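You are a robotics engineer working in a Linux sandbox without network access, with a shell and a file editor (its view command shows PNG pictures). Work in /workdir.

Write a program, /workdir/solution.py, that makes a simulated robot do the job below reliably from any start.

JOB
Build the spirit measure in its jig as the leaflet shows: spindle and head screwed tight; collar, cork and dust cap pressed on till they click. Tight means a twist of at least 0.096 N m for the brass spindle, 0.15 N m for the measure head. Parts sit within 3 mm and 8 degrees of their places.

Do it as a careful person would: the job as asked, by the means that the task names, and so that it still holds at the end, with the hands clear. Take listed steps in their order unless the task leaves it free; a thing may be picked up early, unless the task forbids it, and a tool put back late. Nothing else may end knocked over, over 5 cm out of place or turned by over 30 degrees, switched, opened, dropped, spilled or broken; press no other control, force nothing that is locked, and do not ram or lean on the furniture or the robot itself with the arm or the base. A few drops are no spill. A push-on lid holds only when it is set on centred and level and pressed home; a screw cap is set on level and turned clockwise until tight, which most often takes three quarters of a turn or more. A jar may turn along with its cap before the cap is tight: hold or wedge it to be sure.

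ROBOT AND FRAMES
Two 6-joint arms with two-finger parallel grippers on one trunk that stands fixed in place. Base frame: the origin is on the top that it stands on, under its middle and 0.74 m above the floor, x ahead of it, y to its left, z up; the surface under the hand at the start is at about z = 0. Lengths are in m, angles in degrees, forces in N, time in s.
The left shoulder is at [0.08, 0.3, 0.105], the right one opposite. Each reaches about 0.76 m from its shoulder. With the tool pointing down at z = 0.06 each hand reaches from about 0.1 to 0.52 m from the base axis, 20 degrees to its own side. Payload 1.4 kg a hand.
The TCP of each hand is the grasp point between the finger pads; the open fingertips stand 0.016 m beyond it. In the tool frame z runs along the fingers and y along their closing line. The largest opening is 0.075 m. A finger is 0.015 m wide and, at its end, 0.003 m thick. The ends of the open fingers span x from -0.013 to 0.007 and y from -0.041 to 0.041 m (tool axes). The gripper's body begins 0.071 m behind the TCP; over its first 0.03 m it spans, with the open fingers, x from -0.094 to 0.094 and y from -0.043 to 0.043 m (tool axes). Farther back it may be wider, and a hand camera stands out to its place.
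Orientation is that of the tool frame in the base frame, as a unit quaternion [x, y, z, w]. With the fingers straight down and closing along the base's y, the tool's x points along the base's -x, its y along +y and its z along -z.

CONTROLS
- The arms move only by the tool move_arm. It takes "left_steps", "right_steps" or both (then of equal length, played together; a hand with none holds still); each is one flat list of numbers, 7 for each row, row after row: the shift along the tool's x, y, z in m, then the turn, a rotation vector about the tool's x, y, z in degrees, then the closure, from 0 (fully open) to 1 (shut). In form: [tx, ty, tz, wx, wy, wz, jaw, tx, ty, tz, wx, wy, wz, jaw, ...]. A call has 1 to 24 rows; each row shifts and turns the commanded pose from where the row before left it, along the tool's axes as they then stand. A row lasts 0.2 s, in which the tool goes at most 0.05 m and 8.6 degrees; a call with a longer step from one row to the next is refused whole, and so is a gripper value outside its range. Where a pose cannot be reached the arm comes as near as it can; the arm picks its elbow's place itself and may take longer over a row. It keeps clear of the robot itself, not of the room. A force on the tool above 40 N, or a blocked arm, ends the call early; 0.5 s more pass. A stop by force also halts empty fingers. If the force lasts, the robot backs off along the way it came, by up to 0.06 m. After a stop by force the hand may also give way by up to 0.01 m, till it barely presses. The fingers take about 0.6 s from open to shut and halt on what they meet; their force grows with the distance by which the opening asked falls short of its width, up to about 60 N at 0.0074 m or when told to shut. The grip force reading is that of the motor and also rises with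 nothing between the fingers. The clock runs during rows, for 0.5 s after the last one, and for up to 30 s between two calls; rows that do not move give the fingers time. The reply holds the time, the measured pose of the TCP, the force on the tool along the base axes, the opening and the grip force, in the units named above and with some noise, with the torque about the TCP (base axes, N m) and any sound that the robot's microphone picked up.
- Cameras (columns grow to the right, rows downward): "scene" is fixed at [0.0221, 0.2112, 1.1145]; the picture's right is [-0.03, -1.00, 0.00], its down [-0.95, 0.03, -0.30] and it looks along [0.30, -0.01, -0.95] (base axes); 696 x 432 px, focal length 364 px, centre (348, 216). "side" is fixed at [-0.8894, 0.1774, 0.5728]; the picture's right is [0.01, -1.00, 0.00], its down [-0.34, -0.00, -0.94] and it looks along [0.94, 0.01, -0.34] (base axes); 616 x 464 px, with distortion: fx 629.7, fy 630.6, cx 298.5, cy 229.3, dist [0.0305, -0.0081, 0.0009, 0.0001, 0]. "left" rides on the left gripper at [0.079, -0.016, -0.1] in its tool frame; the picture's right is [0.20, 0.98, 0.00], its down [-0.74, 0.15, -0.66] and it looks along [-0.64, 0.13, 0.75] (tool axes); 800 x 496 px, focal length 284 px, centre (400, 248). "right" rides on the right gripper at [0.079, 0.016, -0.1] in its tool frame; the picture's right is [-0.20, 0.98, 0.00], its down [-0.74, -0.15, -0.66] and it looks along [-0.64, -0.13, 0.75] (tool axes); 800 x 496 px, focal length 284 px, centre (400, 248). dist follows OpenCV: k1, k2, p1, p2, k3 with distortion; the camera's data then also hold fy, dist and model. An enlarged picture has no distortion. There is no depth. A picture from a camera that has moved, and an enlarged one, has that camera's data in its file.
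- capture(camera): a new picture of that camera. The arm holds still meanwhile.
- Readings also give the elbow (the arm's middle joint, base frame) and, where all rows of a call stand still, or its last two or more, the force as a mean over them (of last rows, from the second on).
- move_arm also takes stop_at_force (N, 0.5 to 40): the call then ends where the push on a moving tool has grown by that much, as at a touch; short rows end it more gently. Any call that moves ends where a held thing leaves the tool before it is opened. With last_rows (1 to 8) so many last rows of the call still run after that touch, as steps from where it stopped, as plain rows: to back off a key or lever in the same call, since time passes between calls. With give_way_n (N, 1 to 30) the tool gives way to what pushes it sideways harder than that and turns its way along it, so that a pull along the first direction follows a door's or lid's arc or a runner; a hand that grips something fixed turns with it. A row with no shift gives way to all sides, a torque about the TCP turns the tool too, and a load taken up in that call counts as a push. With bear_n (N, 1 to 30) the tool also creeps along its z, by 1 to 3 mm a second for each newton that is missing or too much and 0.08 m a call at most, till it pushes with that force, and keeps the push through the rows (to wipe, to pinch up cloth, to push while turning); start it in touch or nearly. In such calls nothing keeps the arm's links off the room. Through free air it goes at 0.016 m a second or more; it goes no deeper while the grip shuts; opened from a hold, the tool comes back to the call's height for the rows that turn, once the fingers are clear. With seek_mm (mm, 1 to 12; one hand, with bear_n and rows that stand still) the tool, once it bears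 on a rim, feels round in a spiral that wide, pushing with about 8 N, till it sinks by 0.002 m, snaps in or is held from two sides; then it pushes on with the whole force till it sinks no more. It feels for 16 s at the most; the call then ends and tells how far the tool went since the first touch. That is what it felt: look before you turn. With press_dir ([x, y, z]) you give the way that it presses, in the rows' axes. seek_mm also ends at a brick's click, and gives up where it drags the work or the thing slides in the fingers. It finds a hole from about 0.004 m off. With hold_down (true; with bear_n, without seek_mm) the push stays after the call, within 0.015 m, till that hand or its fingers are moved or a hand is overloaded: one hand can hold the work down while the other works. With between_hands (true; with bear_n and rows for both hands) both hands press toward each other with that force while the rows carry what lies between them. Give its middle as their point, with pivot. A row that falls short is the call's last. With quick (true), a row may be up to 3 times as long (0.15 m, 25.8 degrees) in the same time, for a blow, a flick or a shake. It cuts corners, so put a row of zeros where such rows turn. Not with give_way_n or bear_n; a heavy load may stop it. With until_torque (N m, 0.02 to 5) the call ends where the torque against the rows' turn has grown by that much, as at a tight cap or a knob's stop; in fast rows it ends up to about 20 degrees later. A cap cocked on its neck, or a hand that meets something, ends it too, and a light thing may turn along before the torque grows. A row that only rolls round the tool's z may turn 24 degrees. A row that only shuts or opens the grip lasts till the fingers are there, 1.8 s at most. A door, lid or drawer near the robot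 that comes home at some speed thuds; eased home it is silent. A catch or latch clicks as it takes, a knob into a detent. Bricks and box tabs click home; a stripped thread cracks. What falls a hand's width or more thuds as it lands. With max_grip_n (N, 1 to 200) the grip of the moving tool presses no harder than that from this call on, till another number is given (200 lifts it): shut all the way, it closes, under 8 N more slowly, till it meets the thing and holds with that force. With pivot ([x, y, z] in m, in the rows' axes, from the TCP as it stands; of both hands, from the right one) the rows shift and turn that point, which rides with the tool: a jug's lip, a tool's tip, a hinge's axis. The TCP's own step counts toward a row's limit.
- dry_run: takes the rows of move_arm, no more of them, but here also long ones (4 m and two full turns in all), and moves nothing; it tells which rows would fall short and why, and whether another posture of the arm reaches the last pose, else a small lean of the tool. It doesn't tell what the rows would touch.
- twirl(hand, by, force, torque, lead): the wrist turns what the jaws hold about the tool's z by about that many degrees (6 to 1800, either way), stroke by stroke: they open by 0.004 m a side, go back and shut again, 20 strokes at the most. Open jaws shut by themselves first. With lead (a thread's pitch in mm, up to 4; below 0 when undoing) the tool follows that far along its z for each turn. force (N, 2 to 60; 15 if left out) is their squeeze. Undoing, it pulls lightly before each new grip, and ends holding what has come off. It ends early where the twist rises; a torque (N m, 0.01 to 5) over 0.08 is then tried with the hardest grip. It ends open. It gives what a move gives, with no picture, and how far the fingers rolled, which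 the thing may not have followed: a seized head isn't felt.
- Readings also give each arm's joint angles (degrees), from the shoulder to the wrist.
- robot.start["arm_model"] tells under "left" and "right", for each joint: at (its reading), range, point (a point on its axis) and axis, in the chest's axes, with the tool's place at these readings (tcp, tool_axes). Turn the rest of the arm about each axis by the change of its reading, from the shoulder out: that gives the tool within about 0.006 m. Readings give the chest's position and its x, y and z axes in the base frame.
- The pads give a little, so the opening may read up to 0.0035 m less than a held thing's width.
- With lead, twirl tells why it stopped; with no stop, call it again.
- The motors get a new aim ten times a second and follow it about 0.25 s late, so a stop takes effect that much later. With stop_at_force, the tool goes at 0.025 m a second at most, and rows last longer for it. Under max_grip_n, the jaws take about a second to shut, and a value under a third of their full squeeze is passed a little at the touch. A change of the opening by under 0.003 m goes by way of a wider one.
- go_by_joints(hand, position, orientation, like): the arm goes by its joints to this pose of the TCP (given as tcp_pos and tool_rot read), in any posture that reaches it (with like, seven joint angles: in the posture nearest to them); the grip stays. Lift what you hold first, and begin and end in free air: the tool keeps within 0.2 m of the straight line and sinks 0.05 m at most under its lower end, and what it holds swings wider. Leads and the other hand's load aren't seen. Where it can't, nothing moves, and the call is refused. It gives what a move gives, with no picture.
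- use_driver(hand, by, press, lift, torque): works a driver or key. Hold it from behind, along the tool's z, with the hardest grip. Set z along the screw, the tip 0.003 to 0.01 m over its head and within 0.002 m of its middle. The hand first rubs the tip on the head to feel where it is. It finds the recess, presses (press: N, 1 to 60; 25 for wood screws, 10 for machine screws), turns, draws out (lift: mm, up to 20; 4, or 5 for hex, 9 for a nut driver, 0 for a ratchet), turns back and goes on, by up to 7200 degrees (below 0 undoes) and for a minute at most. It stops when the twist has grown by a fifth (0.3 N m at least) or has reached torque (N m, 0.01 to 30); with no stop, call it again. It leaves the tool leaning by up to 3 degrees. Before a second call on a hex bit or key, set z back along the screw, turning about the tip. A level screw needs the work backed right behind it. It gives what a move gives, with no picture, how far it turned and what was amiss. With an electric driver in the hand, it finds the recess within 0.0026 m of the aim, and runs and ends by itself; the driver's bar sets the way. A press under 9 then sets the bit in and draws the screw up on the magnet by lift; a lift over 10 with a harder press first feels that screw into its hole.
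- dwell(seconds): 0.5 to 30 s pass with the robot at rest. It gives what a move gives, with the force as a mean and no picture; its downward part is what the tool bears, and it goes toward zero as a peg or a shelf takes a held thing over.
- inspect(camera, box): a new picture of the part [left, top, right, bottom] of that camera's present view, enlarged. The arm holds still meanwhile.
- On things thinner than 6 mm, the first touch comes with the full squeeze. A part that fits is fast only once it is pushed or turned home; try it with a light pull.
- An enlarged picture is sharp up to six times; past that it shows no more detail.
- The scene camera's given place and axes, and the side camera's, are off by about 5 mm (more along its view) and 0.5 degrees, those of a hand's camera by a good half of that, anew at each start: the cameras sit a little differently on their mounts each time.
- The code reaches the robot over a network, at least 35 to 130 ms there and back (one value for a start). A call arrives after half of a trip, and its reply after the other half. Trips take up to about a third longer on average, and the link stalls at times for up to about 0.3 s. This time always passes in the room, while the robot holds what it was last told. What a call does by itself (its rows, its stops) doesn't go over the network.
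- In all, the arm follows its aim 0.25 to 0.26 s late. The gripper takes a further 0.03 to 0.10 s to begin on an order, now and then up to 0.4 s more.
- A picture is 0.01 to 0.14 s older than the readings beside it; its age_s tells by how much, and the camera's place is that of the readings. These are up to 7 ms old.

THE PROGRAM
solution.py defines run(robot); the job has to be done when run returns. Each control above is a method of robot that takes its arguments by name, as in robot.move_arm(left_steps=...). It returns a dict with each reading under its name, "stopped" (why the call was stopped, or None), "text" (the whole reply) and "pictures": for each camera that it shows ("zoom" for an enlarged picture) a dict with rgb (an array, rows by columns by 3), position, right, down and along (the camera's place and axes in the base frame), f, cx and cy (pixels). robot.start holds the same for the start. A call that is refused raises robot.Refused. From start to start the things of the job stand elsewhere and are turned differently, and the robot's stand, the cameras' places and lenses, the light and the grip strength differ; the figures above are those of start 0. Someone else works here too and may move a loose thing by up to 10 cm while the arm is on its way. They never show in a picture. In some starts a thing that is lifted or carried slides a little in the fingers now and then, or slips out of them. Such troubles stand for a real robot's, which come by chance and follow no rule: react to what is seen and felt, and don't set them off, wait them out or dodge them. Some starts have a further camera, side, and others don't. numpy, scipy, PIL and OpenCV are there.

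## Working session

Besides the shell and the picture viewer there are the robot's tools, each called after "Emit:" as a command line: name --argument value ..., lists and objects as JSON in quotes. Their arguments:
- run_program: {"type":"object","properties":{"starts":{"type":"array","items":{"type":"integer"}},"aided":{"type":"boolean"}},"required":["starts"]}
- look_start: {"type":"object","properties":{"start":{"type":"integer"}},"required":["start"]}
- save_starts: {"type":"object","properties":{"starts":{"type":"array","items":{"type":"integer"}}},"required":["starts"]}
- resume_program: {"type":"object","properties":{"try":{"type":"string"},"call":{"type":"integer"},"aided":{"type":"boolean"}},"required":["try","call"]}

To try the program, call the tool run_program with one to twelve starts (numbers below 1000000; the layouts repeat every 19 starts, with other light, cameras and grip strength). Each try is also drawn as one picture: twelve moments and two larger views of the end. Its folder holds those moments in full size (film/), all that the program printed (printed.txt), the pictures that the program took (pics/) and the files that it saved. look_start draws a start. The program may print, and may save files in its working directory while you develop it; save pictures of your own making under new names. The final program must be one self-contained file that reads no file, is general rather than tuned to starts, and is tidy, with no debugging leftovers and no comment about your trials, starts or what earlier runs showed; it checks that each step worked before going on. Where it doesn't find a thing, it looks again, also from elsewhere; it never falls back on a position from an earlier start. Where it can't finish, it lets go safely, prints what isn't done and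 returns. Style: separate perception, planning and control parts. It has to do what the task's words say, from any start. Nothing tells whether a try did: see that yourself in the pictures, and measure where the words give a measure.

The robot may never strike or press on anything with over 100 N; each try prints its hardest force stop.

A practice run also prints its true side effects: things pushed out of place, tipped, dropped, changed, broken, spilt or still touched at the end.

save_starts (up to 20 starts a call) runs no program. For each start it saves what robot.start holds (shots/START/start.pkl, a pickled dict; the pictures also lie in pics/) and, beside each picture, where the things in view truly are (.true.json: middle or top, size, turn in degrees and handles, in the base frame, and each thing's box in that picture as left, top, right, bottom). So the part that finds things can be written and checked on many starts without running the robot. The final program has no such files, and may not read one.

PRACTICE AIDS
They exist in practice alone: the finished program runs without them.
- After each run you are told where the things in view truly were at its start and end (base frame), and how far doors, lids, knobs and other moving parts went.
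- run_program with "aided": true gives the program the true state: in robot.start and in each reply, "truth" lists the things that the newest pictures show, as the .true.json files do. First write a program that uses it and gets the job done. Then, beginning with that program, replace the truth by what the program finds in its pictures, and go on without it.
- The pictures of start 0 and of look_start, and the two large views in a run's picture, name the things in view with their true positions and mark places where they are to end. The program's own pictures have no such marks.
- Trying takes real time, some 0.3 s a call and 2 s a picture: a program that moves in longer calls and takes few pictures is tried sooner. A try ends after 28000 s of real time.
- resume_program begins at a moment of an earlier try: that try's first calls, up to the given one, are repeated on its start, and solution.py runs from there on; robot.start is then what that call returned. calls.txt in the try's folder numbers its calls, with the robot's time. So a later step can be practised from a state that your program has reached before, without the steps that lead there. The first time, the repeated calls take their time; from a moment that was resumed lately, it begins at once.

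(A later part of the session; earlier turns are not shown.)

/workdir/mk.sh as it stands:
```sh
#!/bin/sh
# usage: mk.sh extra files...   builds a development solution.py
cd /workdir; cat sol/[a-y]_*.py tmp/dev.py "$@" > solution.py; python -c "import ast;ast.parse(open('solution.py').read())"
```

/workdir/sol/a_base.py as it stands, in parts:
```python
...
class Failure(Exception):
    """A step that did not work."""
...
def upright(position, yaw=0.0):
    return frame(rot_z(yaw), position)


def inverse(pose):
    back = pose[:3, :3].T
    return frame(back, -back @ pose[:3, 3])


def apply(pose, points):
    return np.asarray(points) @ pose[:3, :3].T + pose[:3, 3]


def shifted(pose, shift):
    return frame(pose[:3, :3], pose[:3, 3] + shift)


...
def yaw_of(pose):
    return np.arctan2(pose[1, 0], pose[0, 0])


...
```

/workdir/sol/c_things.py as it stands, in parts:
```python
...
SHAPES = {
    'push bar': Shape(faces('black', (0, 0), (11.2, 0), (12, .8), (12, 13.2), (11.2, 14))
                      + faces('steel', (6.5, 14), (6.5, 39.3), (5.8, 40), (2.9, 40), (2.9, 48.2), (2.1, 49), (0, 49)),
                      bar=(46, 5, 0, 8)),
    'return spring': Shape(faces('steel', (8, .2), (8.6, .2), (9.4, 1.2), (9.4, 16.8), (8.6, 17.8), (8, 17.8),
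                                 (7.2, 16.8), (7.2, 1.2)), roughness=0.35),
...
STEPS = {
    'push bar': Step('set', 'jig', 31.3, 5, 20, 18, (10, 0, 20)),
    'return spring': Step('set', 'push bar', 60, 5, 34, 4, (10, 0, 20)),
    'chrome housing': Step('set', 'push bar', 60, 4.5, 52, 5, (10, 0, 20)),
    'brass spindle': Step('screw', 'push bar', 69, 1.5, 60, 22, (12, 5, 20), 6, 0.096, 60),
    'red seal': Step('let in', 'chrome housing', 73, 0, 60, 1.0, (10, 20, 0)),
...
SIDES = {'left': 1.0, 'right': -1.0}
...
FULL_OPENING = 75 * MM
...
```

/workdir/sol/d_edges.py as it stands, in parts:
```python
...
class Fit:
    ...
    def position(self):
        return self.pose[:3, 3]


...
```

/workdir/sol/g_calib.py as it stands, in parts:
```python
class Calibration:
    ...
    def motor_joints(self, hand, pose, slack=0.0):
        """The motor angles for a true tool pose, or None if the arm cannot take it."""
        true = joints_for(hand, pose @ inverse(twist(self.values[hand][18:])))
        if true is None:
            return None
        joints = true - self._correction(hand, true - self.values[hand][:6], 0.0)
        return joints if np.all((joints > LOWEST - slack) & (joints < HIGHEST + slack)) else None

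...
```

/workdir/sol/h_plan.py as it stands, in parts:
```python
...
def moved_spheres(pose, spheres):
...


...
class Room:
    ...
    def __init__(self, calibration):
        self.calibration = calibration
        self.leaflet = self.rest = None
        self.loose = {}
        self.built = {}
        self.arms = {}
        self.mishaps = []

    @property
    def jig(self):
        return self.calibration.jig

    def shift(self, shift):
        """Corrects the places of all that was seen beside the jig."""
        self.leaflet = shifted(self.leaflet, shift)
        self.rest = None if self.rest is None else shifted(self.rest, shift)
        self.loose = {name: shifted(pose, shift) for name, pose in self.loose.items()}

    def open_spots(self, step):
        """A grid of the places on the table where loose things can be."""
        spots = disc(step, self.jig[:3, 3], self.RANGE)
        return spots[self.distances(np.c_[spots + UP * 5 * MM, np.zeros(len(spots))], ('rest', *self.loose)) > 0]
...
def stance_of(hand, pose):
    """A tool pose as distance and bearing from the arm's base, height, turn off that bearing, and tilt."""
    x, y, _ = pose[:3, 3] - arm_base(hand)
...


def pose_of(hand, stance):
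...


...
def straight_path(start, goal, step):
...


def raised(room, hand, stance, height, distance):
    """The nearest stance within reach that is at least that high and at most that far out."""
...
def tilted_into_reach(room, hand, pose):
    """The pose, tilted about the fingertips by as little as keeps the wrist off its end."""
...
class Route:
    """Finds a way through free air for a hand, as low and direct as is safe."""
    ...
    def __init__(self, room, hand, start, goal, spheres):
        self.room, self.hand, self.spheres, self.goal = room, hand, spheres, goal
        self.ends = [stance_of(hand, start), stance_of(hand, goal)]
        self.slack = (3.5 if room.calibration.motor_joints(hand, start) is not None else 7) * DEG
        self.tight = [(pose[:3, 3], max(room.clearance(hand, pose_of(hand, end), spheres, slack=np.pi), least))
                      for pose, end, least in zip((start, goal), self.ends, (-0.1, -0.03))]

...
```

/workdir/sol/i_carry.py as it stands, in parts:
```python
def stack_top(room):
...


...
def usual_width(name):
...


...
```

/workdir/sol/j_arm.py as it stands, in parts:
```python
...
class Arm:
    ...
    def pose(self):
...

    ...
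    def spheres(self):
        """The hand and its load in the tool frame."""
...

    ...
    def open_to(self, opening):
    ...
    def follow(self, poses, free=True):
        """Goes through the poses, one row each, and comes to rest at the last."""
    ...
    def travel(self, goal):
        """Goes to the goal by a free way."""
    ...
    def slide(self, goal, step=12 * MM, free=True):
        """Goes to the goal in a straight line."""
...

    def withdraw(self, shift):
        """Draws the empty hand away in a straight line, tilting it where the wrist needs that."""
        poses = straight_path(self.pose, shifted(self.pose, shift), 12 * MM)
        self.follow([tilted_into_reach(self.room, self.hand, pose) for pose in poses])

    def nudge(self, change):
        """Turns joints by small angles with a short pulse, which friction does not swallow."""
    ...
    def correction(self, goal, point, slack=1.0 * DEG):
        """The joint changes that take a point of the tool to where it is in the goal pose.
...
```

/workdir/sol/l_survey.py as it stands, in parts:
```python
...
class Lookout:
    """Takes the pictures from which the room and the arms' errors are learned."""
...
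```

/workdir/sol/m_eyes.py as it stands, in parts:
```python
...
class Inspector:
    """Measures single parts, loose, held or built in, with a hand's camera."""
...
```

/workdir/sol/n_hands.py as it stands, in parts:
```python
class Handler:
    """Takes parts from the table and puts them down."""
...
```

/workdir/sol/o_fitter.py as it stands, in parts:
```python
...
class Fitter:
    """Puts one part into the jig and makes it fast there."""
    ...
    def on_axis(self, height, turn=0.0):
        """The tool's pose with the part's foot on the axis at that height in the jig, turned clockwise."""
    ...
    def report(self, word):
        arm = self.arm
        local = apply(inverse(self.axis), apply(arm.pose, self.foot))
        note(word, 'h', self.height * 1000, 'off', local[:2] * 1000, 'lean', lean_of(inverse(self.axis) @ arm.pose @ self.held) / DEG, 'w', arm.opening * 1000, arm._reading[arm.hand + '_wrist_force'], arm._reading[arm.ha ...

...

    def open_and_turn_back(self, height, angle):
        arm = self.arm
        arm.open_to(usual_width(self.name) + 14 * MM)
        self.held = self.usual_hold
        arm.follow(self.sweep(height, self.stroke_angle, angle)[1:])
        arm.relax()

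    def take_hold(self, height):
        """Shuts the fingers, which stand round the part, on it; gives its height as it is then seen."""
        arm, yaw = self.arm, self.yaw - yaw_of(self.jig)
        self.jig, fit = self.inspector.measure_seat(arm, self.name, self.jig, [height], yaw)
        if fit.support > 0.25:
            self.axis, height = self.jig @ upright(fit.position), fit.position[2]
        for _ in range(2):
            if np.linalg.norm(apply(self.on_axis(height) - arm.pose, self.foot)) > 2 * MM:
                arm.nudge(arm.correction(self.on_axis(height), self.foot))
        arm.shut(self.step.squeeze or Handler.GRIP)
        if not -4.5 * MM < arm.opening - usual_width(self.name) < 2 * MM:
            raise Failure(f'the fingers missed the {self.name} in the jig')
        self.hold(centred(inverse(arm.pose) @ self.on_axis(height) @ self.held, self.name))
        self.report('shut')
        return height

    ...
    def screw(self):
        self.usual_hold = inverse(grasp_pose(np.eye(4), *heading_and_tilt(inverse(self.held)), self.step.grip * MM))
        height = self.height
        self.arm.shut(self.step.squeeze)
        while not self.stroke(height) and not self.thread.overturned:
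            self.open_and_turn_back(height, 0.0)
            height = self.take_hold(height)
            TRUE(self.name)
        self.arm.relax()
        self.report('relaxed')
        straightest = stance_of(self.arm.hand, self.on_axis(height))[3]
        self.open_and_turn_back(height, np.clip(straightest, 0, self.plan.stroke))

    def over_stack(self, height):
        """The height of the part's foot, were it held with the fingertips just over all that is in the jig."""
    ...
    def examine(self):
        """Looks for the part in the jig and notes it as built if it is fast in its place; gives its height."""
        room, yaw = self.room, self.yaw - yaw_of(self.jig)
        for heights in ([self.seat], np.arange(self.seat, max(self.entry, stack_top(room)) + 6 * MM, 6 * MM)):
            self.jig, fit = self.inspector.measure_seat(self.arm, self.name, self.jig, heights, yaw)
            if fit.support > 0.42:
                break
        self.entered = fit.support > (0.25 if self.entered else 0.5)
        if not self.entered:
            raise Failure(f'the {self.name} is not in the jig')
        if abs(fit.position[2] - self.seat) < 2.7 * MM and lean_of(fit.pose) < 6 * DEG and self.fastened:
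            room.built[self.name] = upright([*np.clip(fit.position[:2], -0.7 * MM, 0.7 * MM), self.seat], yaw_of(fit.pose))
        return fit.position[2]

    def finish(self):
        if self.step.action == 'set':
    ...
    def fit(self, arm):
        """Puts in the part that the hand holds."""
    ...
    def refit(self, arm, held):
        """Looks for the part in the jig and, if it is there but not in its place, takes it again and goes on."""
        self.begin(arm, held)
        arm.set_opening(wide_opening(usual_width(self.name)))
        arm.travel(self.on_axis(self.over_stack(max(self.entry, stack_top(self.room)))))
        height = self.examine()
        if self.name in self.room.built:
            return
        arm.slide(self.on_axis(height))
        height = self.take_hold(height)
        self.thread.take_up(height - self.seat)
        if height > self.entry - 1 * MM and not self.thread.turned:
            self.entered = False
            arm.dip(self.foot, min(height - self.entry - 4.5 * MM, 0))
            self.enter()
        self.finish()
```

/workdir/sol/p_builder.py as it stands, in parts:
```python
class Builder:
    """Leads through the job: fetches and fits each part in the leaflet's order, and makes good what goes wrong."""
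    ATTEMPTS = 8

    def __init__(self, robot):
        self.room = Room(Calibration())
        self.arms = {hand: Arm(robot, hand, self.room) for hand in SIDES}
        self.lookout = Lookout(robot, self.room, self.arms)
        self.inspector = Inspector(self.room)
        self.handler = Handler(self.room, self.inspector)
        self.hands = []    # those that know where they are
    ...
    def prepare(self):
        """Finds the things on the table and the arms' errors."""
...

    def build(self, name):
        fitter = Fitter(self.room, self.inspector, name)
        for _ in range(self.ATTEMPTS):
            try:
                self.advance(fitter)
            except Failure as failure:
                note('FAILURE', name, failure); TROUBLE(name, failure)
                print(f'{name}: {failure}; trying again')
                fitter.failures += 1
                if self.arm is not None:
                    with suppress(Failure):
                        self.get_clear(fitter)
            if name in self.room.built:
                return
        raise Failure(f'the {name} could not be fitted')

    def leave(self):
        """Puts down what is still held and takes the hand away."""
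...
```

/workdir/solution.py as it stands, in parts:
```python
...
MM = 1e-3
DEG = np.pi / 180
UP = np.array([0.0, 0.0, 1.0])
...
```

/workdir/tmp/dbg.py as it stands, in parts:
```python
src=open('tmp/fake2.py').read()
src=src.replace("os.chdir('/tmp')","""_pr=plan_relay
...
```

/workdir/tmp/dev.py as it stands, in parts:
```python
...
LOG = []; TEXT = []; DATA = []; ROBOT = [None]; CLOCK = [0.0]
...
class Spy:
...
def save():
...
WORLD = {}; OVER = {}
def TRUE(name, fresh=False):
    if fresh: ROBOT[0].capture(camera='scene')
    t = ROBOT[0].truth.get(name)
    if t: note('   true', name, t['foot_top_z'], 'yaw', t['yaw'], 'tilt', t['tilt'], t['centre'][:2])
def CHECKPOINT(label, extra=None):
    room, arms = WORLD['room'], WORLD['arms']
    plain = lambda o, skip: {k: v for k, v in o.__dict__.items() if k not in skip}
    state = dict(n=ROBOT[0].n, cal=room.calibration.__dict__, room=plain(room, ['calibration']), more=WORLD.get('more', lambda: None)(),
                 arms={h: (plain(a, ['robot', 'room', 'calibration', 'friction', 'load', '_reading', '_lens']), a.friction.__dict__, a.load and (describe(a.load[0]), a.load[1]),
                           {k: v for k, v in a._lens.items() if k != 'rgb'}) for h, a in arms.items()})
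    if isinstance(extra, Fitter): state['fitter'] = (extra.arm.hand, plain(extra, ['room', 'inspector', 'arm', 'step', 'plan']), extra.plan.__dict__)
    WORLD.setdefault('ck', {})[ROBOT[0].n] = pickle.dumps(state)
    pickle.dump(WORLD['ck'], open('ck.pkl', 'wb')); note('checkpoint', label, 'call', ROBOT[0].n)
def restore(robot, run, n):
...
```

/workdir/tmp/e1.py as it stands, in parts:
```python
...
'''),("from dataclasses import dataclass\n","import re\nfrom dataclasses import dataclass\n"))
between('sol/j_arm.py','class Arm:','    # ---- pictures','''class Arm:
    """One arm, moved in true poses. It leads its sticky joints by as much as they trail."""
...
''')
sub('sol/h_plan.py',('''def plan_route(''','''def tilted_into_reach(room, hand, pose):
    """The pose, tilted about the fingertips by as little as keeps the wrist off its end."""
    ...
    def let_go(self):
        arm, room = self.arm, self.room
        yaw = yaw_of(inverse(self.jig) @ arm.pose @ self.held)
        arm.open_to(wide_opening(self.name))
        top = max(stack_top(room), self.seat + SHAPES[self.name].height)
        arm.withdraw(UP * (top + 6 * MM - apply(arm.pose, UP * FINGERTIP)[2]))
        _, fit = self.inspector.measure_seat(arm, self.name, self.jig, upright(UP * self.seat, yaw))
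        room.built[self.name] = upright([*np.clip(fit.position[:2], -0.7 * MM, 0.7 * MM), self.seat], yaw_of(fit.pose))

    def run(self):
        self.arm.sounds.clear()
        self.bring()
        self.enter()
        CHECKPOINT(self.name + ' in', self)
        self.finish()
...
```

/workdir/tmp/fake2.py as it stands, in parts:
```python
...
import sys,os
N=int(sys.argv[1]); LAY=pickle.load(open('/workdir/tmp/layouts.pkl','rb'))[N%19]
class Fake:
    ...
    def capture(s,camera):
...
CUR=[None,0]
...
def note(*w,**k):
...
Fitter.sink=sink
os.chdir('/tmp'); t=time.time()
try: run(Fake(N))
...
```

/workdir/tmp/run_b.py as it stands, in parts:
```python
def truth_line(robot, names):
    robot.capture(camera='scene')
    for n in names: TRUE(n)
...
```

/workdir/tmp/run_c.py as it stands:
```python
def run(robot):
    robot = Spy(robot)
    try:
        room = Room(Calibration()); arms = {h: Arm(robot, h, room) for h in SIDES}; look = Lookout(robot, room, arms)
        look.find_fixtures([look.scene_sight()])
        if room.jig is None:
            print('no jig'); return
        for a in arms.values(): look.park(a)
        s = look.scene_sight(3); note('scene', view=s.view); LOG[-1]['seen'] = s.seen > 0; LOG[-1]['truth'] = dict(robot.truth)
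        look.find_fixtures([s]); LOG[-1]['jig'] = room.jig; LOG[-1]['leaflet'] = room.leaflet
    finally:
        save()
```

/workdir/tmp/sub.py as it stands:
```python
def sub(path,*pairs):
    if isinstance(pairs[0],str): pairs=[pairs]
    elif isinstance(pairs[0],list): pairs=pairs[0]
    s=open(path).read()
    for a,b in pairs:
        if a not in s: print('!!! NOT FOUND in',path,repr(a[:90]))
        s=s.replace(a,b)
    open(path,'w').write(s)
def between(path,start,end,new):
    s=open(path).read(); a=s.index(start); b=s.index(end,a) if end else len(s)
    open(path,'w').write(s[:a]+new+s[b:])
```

```bash
cd /workdir && sed -i 's/ATTEMPTS = 8/ATTEMPTS = 12/' sol/p_builder.py && cat > tmp/edit.py <<'E'
import sys; sys.path.insert(0,'/workdir/tmp')
from sub import *
sub('tmp/dev.py',[
("    if fresh: ROBOT[0].capture(camera='scene')\n","    if not ROBOT[0].truth: return\n    if fresh: ROBOT[0].capture(camera='scene')\n"),
("def CHECKPOINT(",'''def SEEN(sight, found, room):
    T = ROBOT[0].truth; words = []
    for n, f in found.items():
        e = np.linalg.norm(f.pose[:2, 3] - T[n]['centre'][:2]) * 1000 if n in T else np.linalg.norm((f.pose - room.loose.get(n, f.pose))[:2, 3]) * 1000
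        words.append('%s %.2f/%.0f%s' % (n.split()[0 if 'seal' in n else 1], f.merit, e, '!!' if e > 25 else ''))
    note('seen:', ', '.join(words), '' if room.rest is not None else 'NO REST', view=sight.view, bodies=[(SHAPES[n], f.pose) for n, f in found.items()])
    LOG[-1]['seen'] = np.packbits(sight.seen > 0); LOG[-1]['truth'] = dict(T)
def TROUBLE(name, failure):
    TRUE(name, True); CHECKPOINT('trouble')
def CHECKPOINT('''),
("    if isinstance(extra, Fitter): state['fitter'] = (extra.arm.hand, plain(extra, ['room', 'inspector', 'arm', 'step', 'plan']), extra.plan.__dict__)\n",""),
("def truth_line(",'''def restore_builder(robot, run, n):
    room, arms, state = restore(robot, run, n)
    b = Builder.__new__(Builder); b.room, b.arms = room, arms; b.lookout = Lookout(robot, room, arms); b.inspector = Inspector(room); b.handler = Handler(room, b.inspector)
    b.hands, hand, b.lookout.scene_error = state['more']; b.arm = arms.get(hand); watch(b)
    return b
def watch(b):
    WORLD.update(room=b.room, arms=b.arms, more=lambda: (b.hands, b.arm and b.arm.hand, b.lookout.scene_error))
def truth_line('''),
])
open('tmp/run_d.py','w').write('''
def run(robot):
    robot = Spy(robot)
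    try:
        builder = Builder(robot); watch(builder); builder.run()
    finally:
        save()
''')
sub('tmp/fake2.py',"os.chdir('/tmp')",'''class Seen:
    def __init__(s,p): s.pose,s.merit=p,1
def truth_pose(t): return upright(np.array(t['centre']) - UP * SHAPES[t['name']].height / 2, t['yaw'] * DEG)
def loose_parts(self,sight,reach):
    room=self.room; t=LAY['seal rest']; room.rest=upright(np.array(t['centre']) * [1, 1, 0], t['yaw'] * DEG)
    return {n:Seen(truth_pose(LAY[n])) for n in STEPS if n not in room.loose and n not in room.built}
Lookout.loose_parts=loose_parts
_press=Fitter.press
def press(self): _press(self); self.sounds.append('snap')
Fitter.press=press
_th=Fitter.take_hold
def take_hold(self,h): CUR[:]=self.name,usual_width(self.name); return _th(self,h)
Fitter.take_hold=take_hold
if len(sys.argv)>2: exec(open(sys.argv[2]).read())
os.chdir('/tmp')''')
E
python tmp/edit.py && ./mk.sh tmp/run_d.py && python tmp/fake2.py 0 && python tmp/fake2.py 30
```

```text
!!! NOT FOUND in tmp/dev.py 'def truth_line('
 0.01217961311340332 [0.0]Traceback (most recent call last):
  File "/workdir/tmp/fake2.py", line 70, in <module>
    try: run(Fake(N))
         ~~~^^^^^^^^^
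  File "<string>", line 2739, in run
NameError: name 'watch' is not defined
```

```bash
cd /workdir && cat >> tmp/dev.py <<'E'
def restore_builder(robot, run, n):
    room, arms, state = restore(robot, run, n)
    b = Builder.__new__(Builder); b.room, b.arms = room, arms; b.lookout = Lookout(robot, room, arms); b.inspector = Inspector(room); b.handler = Handler(room, b.inspector)
    b.hands, hand, b.lookout.scene_error = state['more']; b.arm = arms.get(hand); watch(b)
    return b
def watch(b):
    WORLD.update(room=b.room, arms=b.arms, more=lambda: (b.hands, b.arm and b.arm.hand, b.lookout.scene_error))
E
./mk.sh tmp/run_d.py && (python tmp/fake2.py 0 & python tmp/fake2.py 30; wait)
```

```text
The spirit measure is built.
  123 grasp left 40.00 11.09 relay
  180 grasp left 46.00 18.49 relay
  516 grasp left 40.00 -3.95 relay 21.5195415019989 [814.6000000000366]
done 0 11
roam 0.02 5 0.4 s [None, 0]
roam 0.02 9 1.4 s [None, 0]
roam 0.02 9 1.4 s [None, 0]
The spirit measure is built.
  171 grasp left 30.00 24.11 relay 22.57361888885498 [788.2000000000319]
done 30 11
```

```bash
cd /workdir && cat > tmp/inject.py <<'E'
RND=np.random.default_rng(N)
_mv=Fake.move_arm
def mv(s,**k):
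    r=_mv(s,**k); u=RND.random()
    if u<.012: r['stopped']='force'
    elif u<.024:
        for h in SIDES:
            if h+'_steps' in k and k[h+'_steps'][-1]==1: r[h+'_gripper_width']=0.001
    return r
Fake.move_arm=mv
_lp=Lookout.loose_parts
Lookout.loose_parts=lambda self,s,r: {n:v for n,v in _lp(self,s,r).items() if RND.random()<.6}
E
(for n in 1 2 3; do python tmp/fake2.py $n tmp/inject.py; done > tmp/o1.txt 2>&1 & for n in 4 5 6; do python tmp/fake2.py $n tmp/inject.py; done > tmp/o2.txt 2>&1; wait); cat tmp/o1.txt tmp/o2.txt | grep -v "FAILURE\|relay\|roam" | cut -c1-150
```

```text
push bar: the right hand was stopped; trying again
chrome housing: the right hand was stopped; trying again
brass spindle: the fingers missed the brass spindle in the jig; trying again
brass spindle: the right hand lost its part; trying again
measure head: the fingers missed the measure head in the jig; trying again
measure head: the right hand has no free way; trying again
measure head: the right hand has no free way; trying again
measure head: the right hand has no free way; trying again
measure head: the right hand has no free way; trying again
measure head: the right hand has no free way; trying again
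measure head: the right hand has no free way; trying again
measure head: the right hand has no free way; trying again
measure head: the right hand has no free way; trying again
measure head: the right hand has no free way; trying again
measure head: the right hand has no free way; trying again
measure head: the right hand has no free way; trying again
Stopping: the measure head could not be fitted.
Not fitted: measure head, copper collar, tapered cork, dust cap.
done 1 7
push bar: the right hand lost its part; trying again
return spring: the right hand was stopped; trying again
return spring: the right hand was stopped; trying again
brass spindle: the right hand was stopped; trying again
brass spindle: the right hand was stopped; trying again
dust cap: the right hand was stopped; trying again
The spirit measure is built.
done 2 11
brass spindle: the left hand lost its part; trying again
brass spindle: the right hand was stopped; trying again
sight tube: the fingers missed the sight tube; trying again
measure head: the right hand was stopped; trying again
measure head: the right hand has no free way; trying again
measure head: the right hand has no free way; trying again
measure head: the right hand has no free way; trying again
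measure head: the right hand has no free way; trying again
measure head: the right hand has no free way; trying again
measure head: the right hand has no free way; trying again
measure head: the right hand has no free way; trying again
measure head: the right hand has no free way; trying again
measure head: the right hand has no free way; trying again
measure head: the right hand has no free way; trying again
measure head: the right hand has no free way; trying again
Stopping: the measure head could not be fitted.
Not fitted: measure head, copper collar, tapered cork, dust cap.
done 3 7
brass spindle: the right hand was stopped; trying again
brass spindle: the fingers missed the brass spindle in the jig; trying again
brass spindle: the fingers missed the brass spindle in the jig; trying again
measure head: the right hand was stopped; trying again
copper collar: the right hand was stopped; trying again
tapered cork: the right hand was stopped; trying again
The spirit measure is built.
done 4 11
push bar: the right hand lost its part; trying again
return spring: the right hand was stopped; trying again
brass spindle: the right hand was stopped; trying again
brass spindle: the right hand was stopped; trying again
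brass spindle: the fingers missed the brass spindle in the jig; trying again
brass spindle: the right hand lost its part; trying again
brass spindle: the right hand was stopped; trying again
sight tube: the right hand lost its part; trying again
measure head: the right hand was stopped; trying again
measure head: the right hand has no free way; trying again
measure head: the right hand has no free way; trying again
measure head: the right hand has no free way; trying again
measure head: the right hand has no free way; trying again
measure head: the right hand has no free way; trying again
measure head: the right hand has no free way; trying again
measure head: the right hand has no free way; trying again
measure head: the right hand has no free way; trying again
measure head: the right hand has no free way; trying again
measure head: the right hand has no free way; trying again
measure head: the right hand has no free way; trying again
Stopping: the measure head could not be fitted.
Not fitted: measure head, copper collar, tapered cork, dust cap.
done 5 7
brass spindle: the right hand was stopped; trying again
copper collar: the right hand was stopped; trying again
The spirit measure is built.
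done 6 11
```

```bash
cd /workdir && cat > tmp/edit.py <<'E'
import sys; sys.path.insert(0,'/workdir/tmp')
from sub import *
sub('sol/j_arm.py',[('''    def withdraw(self, shift):
        """Draws the empty hand away in a straight line, tilting it where the wrist needs that."""
        poses = straight_path(self.pose, shifted(self.pose, shift), 12 * MM)
        self.follow([tilted_into_reach(self.room, self.hand, pose) for pose in poses])
''','''    def glide(self, start, goal):
        """Takes the fingertips along a straight line, tilting the hand where the wrist needs that."""
        self.follow([tilted_into_reach(self.room, self.hand, pose) for pose in straight_path(start, goal, 12 * MM)])

    def withdraw(self, shift):
        self.glide(self.pose, shifted(self.pose, shift))
''')])
sub('sol/o_fitter.py',[
("""        arm.travel(self.on_axis(self.over_stack(max(self.entry, stack_top(self.room)))))
        height = self.examine()
        if self.name in self.room.built:
            return
        arm.slide(self.on_axis(height))
        height = self.take_hold(height)
""","""        above = self.on_axis(self.over_stack(self.entry))
        arm.travel(tilted_into_reach(self.room, arm.hand, above))
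        height = self.examine()
        if self.name in self.room.built:
            return
        arm.glide(above, self.on_axis(height))
        height = self.take_hold(height)
        del self.room.loose[self.name]
"""),
("""        if not self.entered:
            raise Failure(f'the {self.name} is not in the jig')
""","""        room.loose.pop(self.name, None)
        if not self.entered:
            raise Failure(f'the {self.name} is not in the jig')
"""),
("yaw_of(fit.pose))\n        return fit.position[2]","yaw_of(fit.pose))\n        else:\n            room.loose[self.name] = room.jig @ fit.pose\n        return fit.position[2]"),
])
between('sol/p_builder.py','        arm = self.arm\n        if arm.load is None or','    def build(','''        arm, room = self.arm, self.room
        if fitter.entered:
            room.loose.setdefault(fitter.name, room.jig @ upright(UP * fitter.entry))
        if arm.load is None or fitter.entered:
            arm.open_to(min(arm.opening + 14 * MM, FULL_OPENING))
        clear = 65 * MM
        if np.linalg.norm((arm.pose - room.jig)[:2, 3]) < 0.06:
            clear = max(stack_top(room), fitter.entry + SHAPES[fitter.name].height * (arm.load is None)) + 14 * MM
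        rise = clear - moved_spheres(arm.pose, arm.spheres())[:, 2].min()
        if rise > 0:
            arm.withdraw(UP * rise)

''')
E
python tmp/edit.py && ./mk.sh tmp/run_d.py && (for n in 1 3 7 8 9; do python tmp/fake2.py $n tmp/inject.py; done > tmp/o1.txt 2>&1 & for n in 5 10 11 12 13; do python tmp/fake2.py $n tmp/inject.py; done > tmp/o2.txt 2>&1; wait); cat tmp/o1.txt tmp/o2.txt | grep -v "FAILURE\|relay\|roam\|was stopped\|lost its\|missed the" | cut -c1-150
```

```text
measure head: the right hand has no free way; trying again
measure head: the right hand has no free way; trying again
measure head: the right hand has no free way; trying again
measure head: the right hand has no free way; trying again
measure head: the right hand has no free way; trying again
measure head: the right hand has no free way; trying again
measure head: the right hand has no free way; trying again
measure head: the right hand has no free way; trying again
measure head: the right hand has no free way; trying again
measure head: the right hand has no free way; trying again
measure head: the right hand has no free way; trying again
Stopping: the measure head could not be fitted.
Not fitted: measure head, copper collar, tapered cork, dust cap.
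done 1 7
measure head: the right hand has no free way; trying again
measure head: the right hand has no free way; trying again
measure head: the right hand has no free way; trying again
measure head: the right hand has no free way; trying again
measure head: the right hand has no free way; trying again
measure head: the right hand has no free way; trying again
measure head: the right hand has no free way; trying again
measure head: the right hand has no free way; trying again
measure head: the right hand has no free way; trying again
measure head: the right hand has no free way; trying again
measure head: the right hand has no free way; trying again
Stopping: the measure head could not be fitted.
Not fitted: measure head, copper collar, tapered cork, dust cap.
done 3 7
The spirit measure is built.
done 7 11
The spirit measure is built.
done 8 11
measure head: the right hand has no free way; trying again
measure head: the right hand has no free way; trying again
measure head: the right hand has no free way; trying again
measure head: the right hand has no free way; trying again
measure head: the right hand has no free way; trying again
measure head: the right hand has no free way; trying again
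measure head: the right hand has no free way; trying again
measure head: the right hand has no free way; trying again
measure head: the right hand has no free way; trying again
measure head: the right hand has no free way; trying again
measure head: the right hand has no free way; trying again
Stopping: the measure head could not be fitted.
Not fitted: measure head, copper collar, tapered cork, dust cap.
done 9 7
measure head: the right hand has no free way; trying again
measure head: the right hand has no free way; trying again
measure head: the right hand has no free way; trying again
measure head: the right hand has no free way; trying again
measure head: the right hand has no free way; trying again
measure head: the right hand has no free way; trying again
measure head: the right hand has no free way; trying again
measure head: the right hand has no free way; trying again
measure head: the right hand has no free way; trying again
measure head: the right hand has no free way; trying again
measure head: the right hand has no free way; trying again
Stopping: the measure head could not be fitted.
Not fitted: measure head, copper collar, tapered cork, dust cap.
done 5 7
measure head: the right hand has no free way; trying again
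measure head: the right hand has no free way; trying again
measure head: the right hand has no free way; trying again
measure head: the right hand has no free way; trying again
measure head: the right hand has no free way; trying again
measure head: the right hand has no free way; trying again
measure head: the right hand has no free way; trying again
measure head: the right hand has no free way; trying again
measure head: the right hand has no free way; trying again
measure head: the right hand has no free way; trying again
measure head: the right hand has no free way; trying again
Stopping: the measure head could not be fitted.
Not fitted: measure head, copper collar, tapered cork, dust cap.
done 10 7
The spirit measure is built.
done 11 11
measure head: the right hand has no free way; trying again
measure head: the right hand has no free way; trying again
measure head: the right hand has no free way; trying again
measure head: the right hand has no free way; trying again
measure head: the right hand has no free way; trying again
measure head: the right hand has no free way; trying again
measure head: the right hand has no free way; trying again
measure head: the right hand has no free way; trying again
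measure head: the right hand has no free way; trying again
Stopping: the measure head could not be fitted.
Not fitted: measure head, copper collar, tapered cork, dust cap.
done 12 7
measure head: the right hand has no free way; trying again
measure head: the right hand has no free way; trying again
measure head: the right hand has no free way; trying again
measure head: the right hand has no free way; trying again
measure head: the right hand has no free way; trying again
measure head: the right hand has no free way; trying again
measure head: the right hand has no free way; trying again
measure head: the right hand has no free way; trying again
measure head: the right hand has no free way; trying again
measure head: the right hand has no free way; trying again
measure head: the right hand has no free way; trying again
Stopping: the measure head could not be fitted.
Not fitted: measure head, copper collar, tapered cork, dust cap.
done 13 7
```

```bash
cd /workdir && cat > tmp/inject2.py <<'E'
exec(open('/workdir/tmp/inject.py').read())
_p=Route.poses
def poses(self):
    try: return _p(self)
    except Failure:
        print('ENDS',[ (e/[1,DEG,1,DEG,DEG]) for e in self.ends],self.tight,[ (self.room.calibration.motor_joints(self.hand,pose_of(self.hand,e),9)/DEG) for e in self.ends], self.room.calibration.motor_joints(self.hand,self.goal,9)/DEG, self.room.loose.get('measure head')); os._exit(0)
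Route.poses=poses
E
python -u tmp/fake2.py 1 tmp/inject2.py | tail -5;  python -u tmp/fake2.py 3 tmp/inject2.py | tail -5
```

```text
roam 0.002 None 1.1 s ['measure head', np.float64(0.044000000000000004)]
ENDS [array([ 0.32, 16.75,  0.2 , 75.16, 14.33]), array([ 0.32, 16.76,  0.2 , 75.22, 13.6 ])] [(array([ 0.37, -0.21,  0.2 ]), np.float64(0.02394390622093592)), (array([ 0.37, -0.21,  0.2 ]), np.float64(0.021491148836374346))] [array([ 16.99,  12.39,  70.47,  92.61, -13.87, -74.47]), array([ 17.37,  12.11,  72.63,  90.86, -13.13, -74.18])] [ 18.28   6.42  79.78  83.61 -11.38 -73.45] [[-0.7  -0.71  0.    0.37]
 [ 0.71 -0.7   0.   -0.21]
 [ 0.    0.    1.    0.11]
 [ 0.    0.    0.    1.  ]]
roam 0.002 None 1.9 s ['measure head', np.float64(0.044000000000000004)]
ENDS [array([  0.29,  27.22,   0.21, -75.57,  15.24]), array([ 0.29, 27.43,  0.2 , 75.25, 13.59])] [(array([ 0.31, -0.17,  0.21]), np.float64(0.022294288778078056)), (array([ 0.32, -0.17,  0.2 ]), np.float64(0.0214909829925762))] [array([27.48,  4.74, 79.19, 91.58, 14.8 , 75.34]), array([ 28.11,   4.94,  81.05,  89.64, -13.12, -74.14])] [ 29.13  -0.44  87.12  83.15 -11.35 -73.3 ] [[ 0.   -1.    0.    0.32]
 [ 1.    0.    0.   -0.16]
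 [ 0.    0.    1.    0.11]
 [ 0.    0.    0.    1.  ]]
```

```bash
cd /workdir && cat > tmp/edit.py <<'E'
import sys; sys.path.insert(0,'/workdir/tmp')
from sub import *
sub('sol/h_plan.py',[("""        self.tight = [(pose[:3, 3], max(""","""        self.ends = [raised(room, hand, end, 0, 9) if room.calibration.motor_joints(hand, pose_of(hand, end), self.slack) is None
                     else end for end in self.ends]
        self.tight = [(pose[:3, 3], max(""")])
sub('sol/o_fitter.py',[
("""        for _ in range(2):
            if np.linalg.norm(apply(self.on_axis(height) - arm.pose, self.foot)) > 2 * MM:
                arm.nudge(arm.correction(self.on_axis(height), self.foot))
""","""        goal = self.on_axis(height, self.stroke_angle)
        for _ in range(2):
            if np.linalg.norm(apply(goal - arm.pose, self.foot)) > 2 * MM:
                arm.nudge(arm.correction(goal, self.foot))
"""),
("inverse(arm.pose) @ self.on_axis(height) @ self.held, self.name))","inverse(arm.pose) @ goal @ self.held, self.name))"),
("""        straightest = stance_of(self.arm.hand, self.on_axis(height))[3]
        self.open_and_turn_back(height, np.clip(straightest, 0, self.plan.stroke))
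""","""        self.open_and_turn_back(height, self.straightest)
"""),
("    def open_and_turn_back(",'''    @property
    def straightest(self):
        """The angle of the stroke at which the wrist is turned least."""
        return np.clip(stance_of(self.arm.hand, self.on_axis(self.seat))[3], 0, self.plan.stroke)

    def open_and_turn_back('''),
("above = self.on_axis(self.over_stack(self.entry))","above = self.on_axis(self.over_stack(self.entry), self.straightest)"),
("arm.glide(above, self.on_axis(height))","arm.glide(above, self.on_axis(height, self.straightest))"),
])
E
python tmp/edit.py && ./mk.sh tmp/run_d.py && (for n in 1 3 7 8 9; do python tmp/fake2.py $n tmp/inject.py; done > tmp/o1.txt 2>&1 & for n in 5 10 11 12 13; do python tmp/fake2.py $n tmp/inject.py; done > tmp/o2.txt 2>&1; wait); cat tmp/o1.txt tmp/o2.txt | grep -v "FAILURE\|relay\|roam\|was stopped\|lost its\|missed the" | cut -c1-150 | uniq -c
```

```text
      1 The spirit measure is built.
      1 done 1 11
      1 The spirit measure is built.
      1 done 3 11
      1 The spirit measure is built.
      1 done 7 11
      1 The spirit measure is built.
      1 done 8 11
      1 The spirit measure is built.
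      1 done 9 11
      1 The spirit measure is built.
      1 done 5 11
      1 The spirit measure is built.
      1 done 10 11
      1 The spirit measure is built.
      1 done 11 11
      1 The spirit measure is built.
      1 done 12 11
      1 The spirit measure is built.
      1 done 13 11
```

```bash
cd /workdir && cat > tmp/run_e.py <<'E'

def run(robot):
    robot = Spy(robot)
    try:
        b = Builder(robot); watch(b); b.prepare(); b.build('push bar'); TRUE('push bar', True); b.leave()
    except Failure as e: print('FAILED', e)
    finally:
        save()
E
./mk.sh tmp/run_e.py
```

```text
(no output)
```

Emit:
run_program --starts '[30,16]' --aided true

```text
start 30: the program ran to its end; ended at 416 s after 316 calls; force stops 0; side effects: none; picture: runs/019_start30/film.png
truly, at the start (base frame, m): push bar middle [0.567, 0.282, 0.025], turned 108.0 degrees; return spring middle [0.51, 0.235, 0.009], turned 51.0 degrees; chrome housing middle [0.585, 0.535, 0.011], turned 68.0 degrees; red seal middle [0.477, 0.345, 0.015], turned -113.0 degrees; sight tube middle [0.344, 0.028, 0.017], turned -88.0 degrees; green seal middle [0.507, 0.413, 0.015], turned -113.0 degrees; brass spindle middle [0.306, 0.079, 0.027], turned 33.0 degrees; measure head middle [0.259, 0.272, 0.031], turned -36.0 degrees; copper collar middle [0.122, 0.085, 0.006], turned 95.0 degrees; tapered cork middle [0.495, 0.107, 0.014], turned 127.0 degrees; dust cap middle [0.553, 0.129, 0.007], turned -119.0 degrees; seal rest middle [0.492, 0.379, 0.006], turned -113.0 degrees; leaflet middle [0.613, -0.026, 0.133], turned -139.0 degrees
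truly, at the end (base frame, m): push bar middle [0.399, 0.166, 0.045], turned 45.0 degrees; return spring middle [0.51, 0.235, 0.009], turned 51.0 degrees; chrome housing middle [0.585, 0.535, 0.011], turned 68.0 degrees; red seal middle [0.477, 0.345, 0.015], turned -113.0 degrees; sight tube middle [0.344, 0.028, 0.017], turned -88.0 degrees; green seal middle [0.507, 0.413, 0.015], turned -113.0 degrees; brass spindle middle [0.306, 0.079, 0.027], turned 33.0 degrees; measure head middle [0.259, 0.272, 0.031], turned -36.0 degrees; copper collar middle [0.122, 0.085, 0.006], turned 95.0 degrees; tapered cork middle [0.495, 0.107, 0.014], turned 127.0 degrees; dust cap middle [0.553, 0.129, 0.007], turned -119.0 degrees; seal rest middle [0.492, 0.379, 0.006], turned -113.0 degrees
push bar: the push bar does not go in; trying again
push bar: the push bar does not go in; trying again

start 16: the program ran to its end; ended at 162 s after 114 calls; force stops 0; side effects: none; picture: runs/019_start16/film.png
truly, at the start (base frame, m): push bar middle [0.372, 0.365, 0.025], turned 104.0 degrees; return spring middle [0.323, 0.4, 0.009], turned 93.0 degrees; chrome housing middle [0.465, 0.495, 0.011], turned 95.0 degrees; red seal middle [0.348, 0.551, 0.015], turned -99.0 degrees; sight tube middle [0.312, -0.081, 0.017], turned -4.0 degrees; green seal middle [0.359, 0.624, 0.015], turned -99.0 degrees; brass spindle middle [0.224, 0.632, 0.027], turned -98.0 degrees; measure head middle [0.441, 0.302, 0.031], turned -83.0 degrees; copper collar middle [0.199, -0.098, 0.006], turned 102.0 degrees; tapered cork middle [0.279, 0.137, 0.014], turned -66.0 degrees; dust cap middle [0.164, 0.141, 0.007], turned 47.0 degrees; seal rest middle [0.354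, 0.588, 0.006], turned -99.0 degrees
truly, at the end (base frame, m): push bar middle [0.315, 0.25, 0.045], turned 89.0 degrees; return spring middle [0.323, 0.4, 0.009], turned 93.0 degrees; chrome housing middle [0.465, 0.495, 0.011], turned 95.0 degrees; red seal middle [0.348, 0.551, 0.015], turned -99.0 degrees; sight tube middle [0.312, -0.081, 0.017], turned -4.0 degrees; green seal middle [0.359, 0.624, 0.015], turned -99.0 degrees; brass spindle middle [0.224, 0.632, 0.027], turned -98.0 degrees; measure head middle [0.441, 0.302, 0.031], turned -83.0 degrees; copper collar middle [0.199, -0.098, 0.006], turned 102.0 degrees; tapered cork middle [0.279, 0.137, 0.014], turned -66.0 degrees; dust cap middle [0.164, 0.141, 0.007], turned 47.0 degrees; seal rest middle [0.354, 0.588, 0.006], turned -99.0 degrees
```

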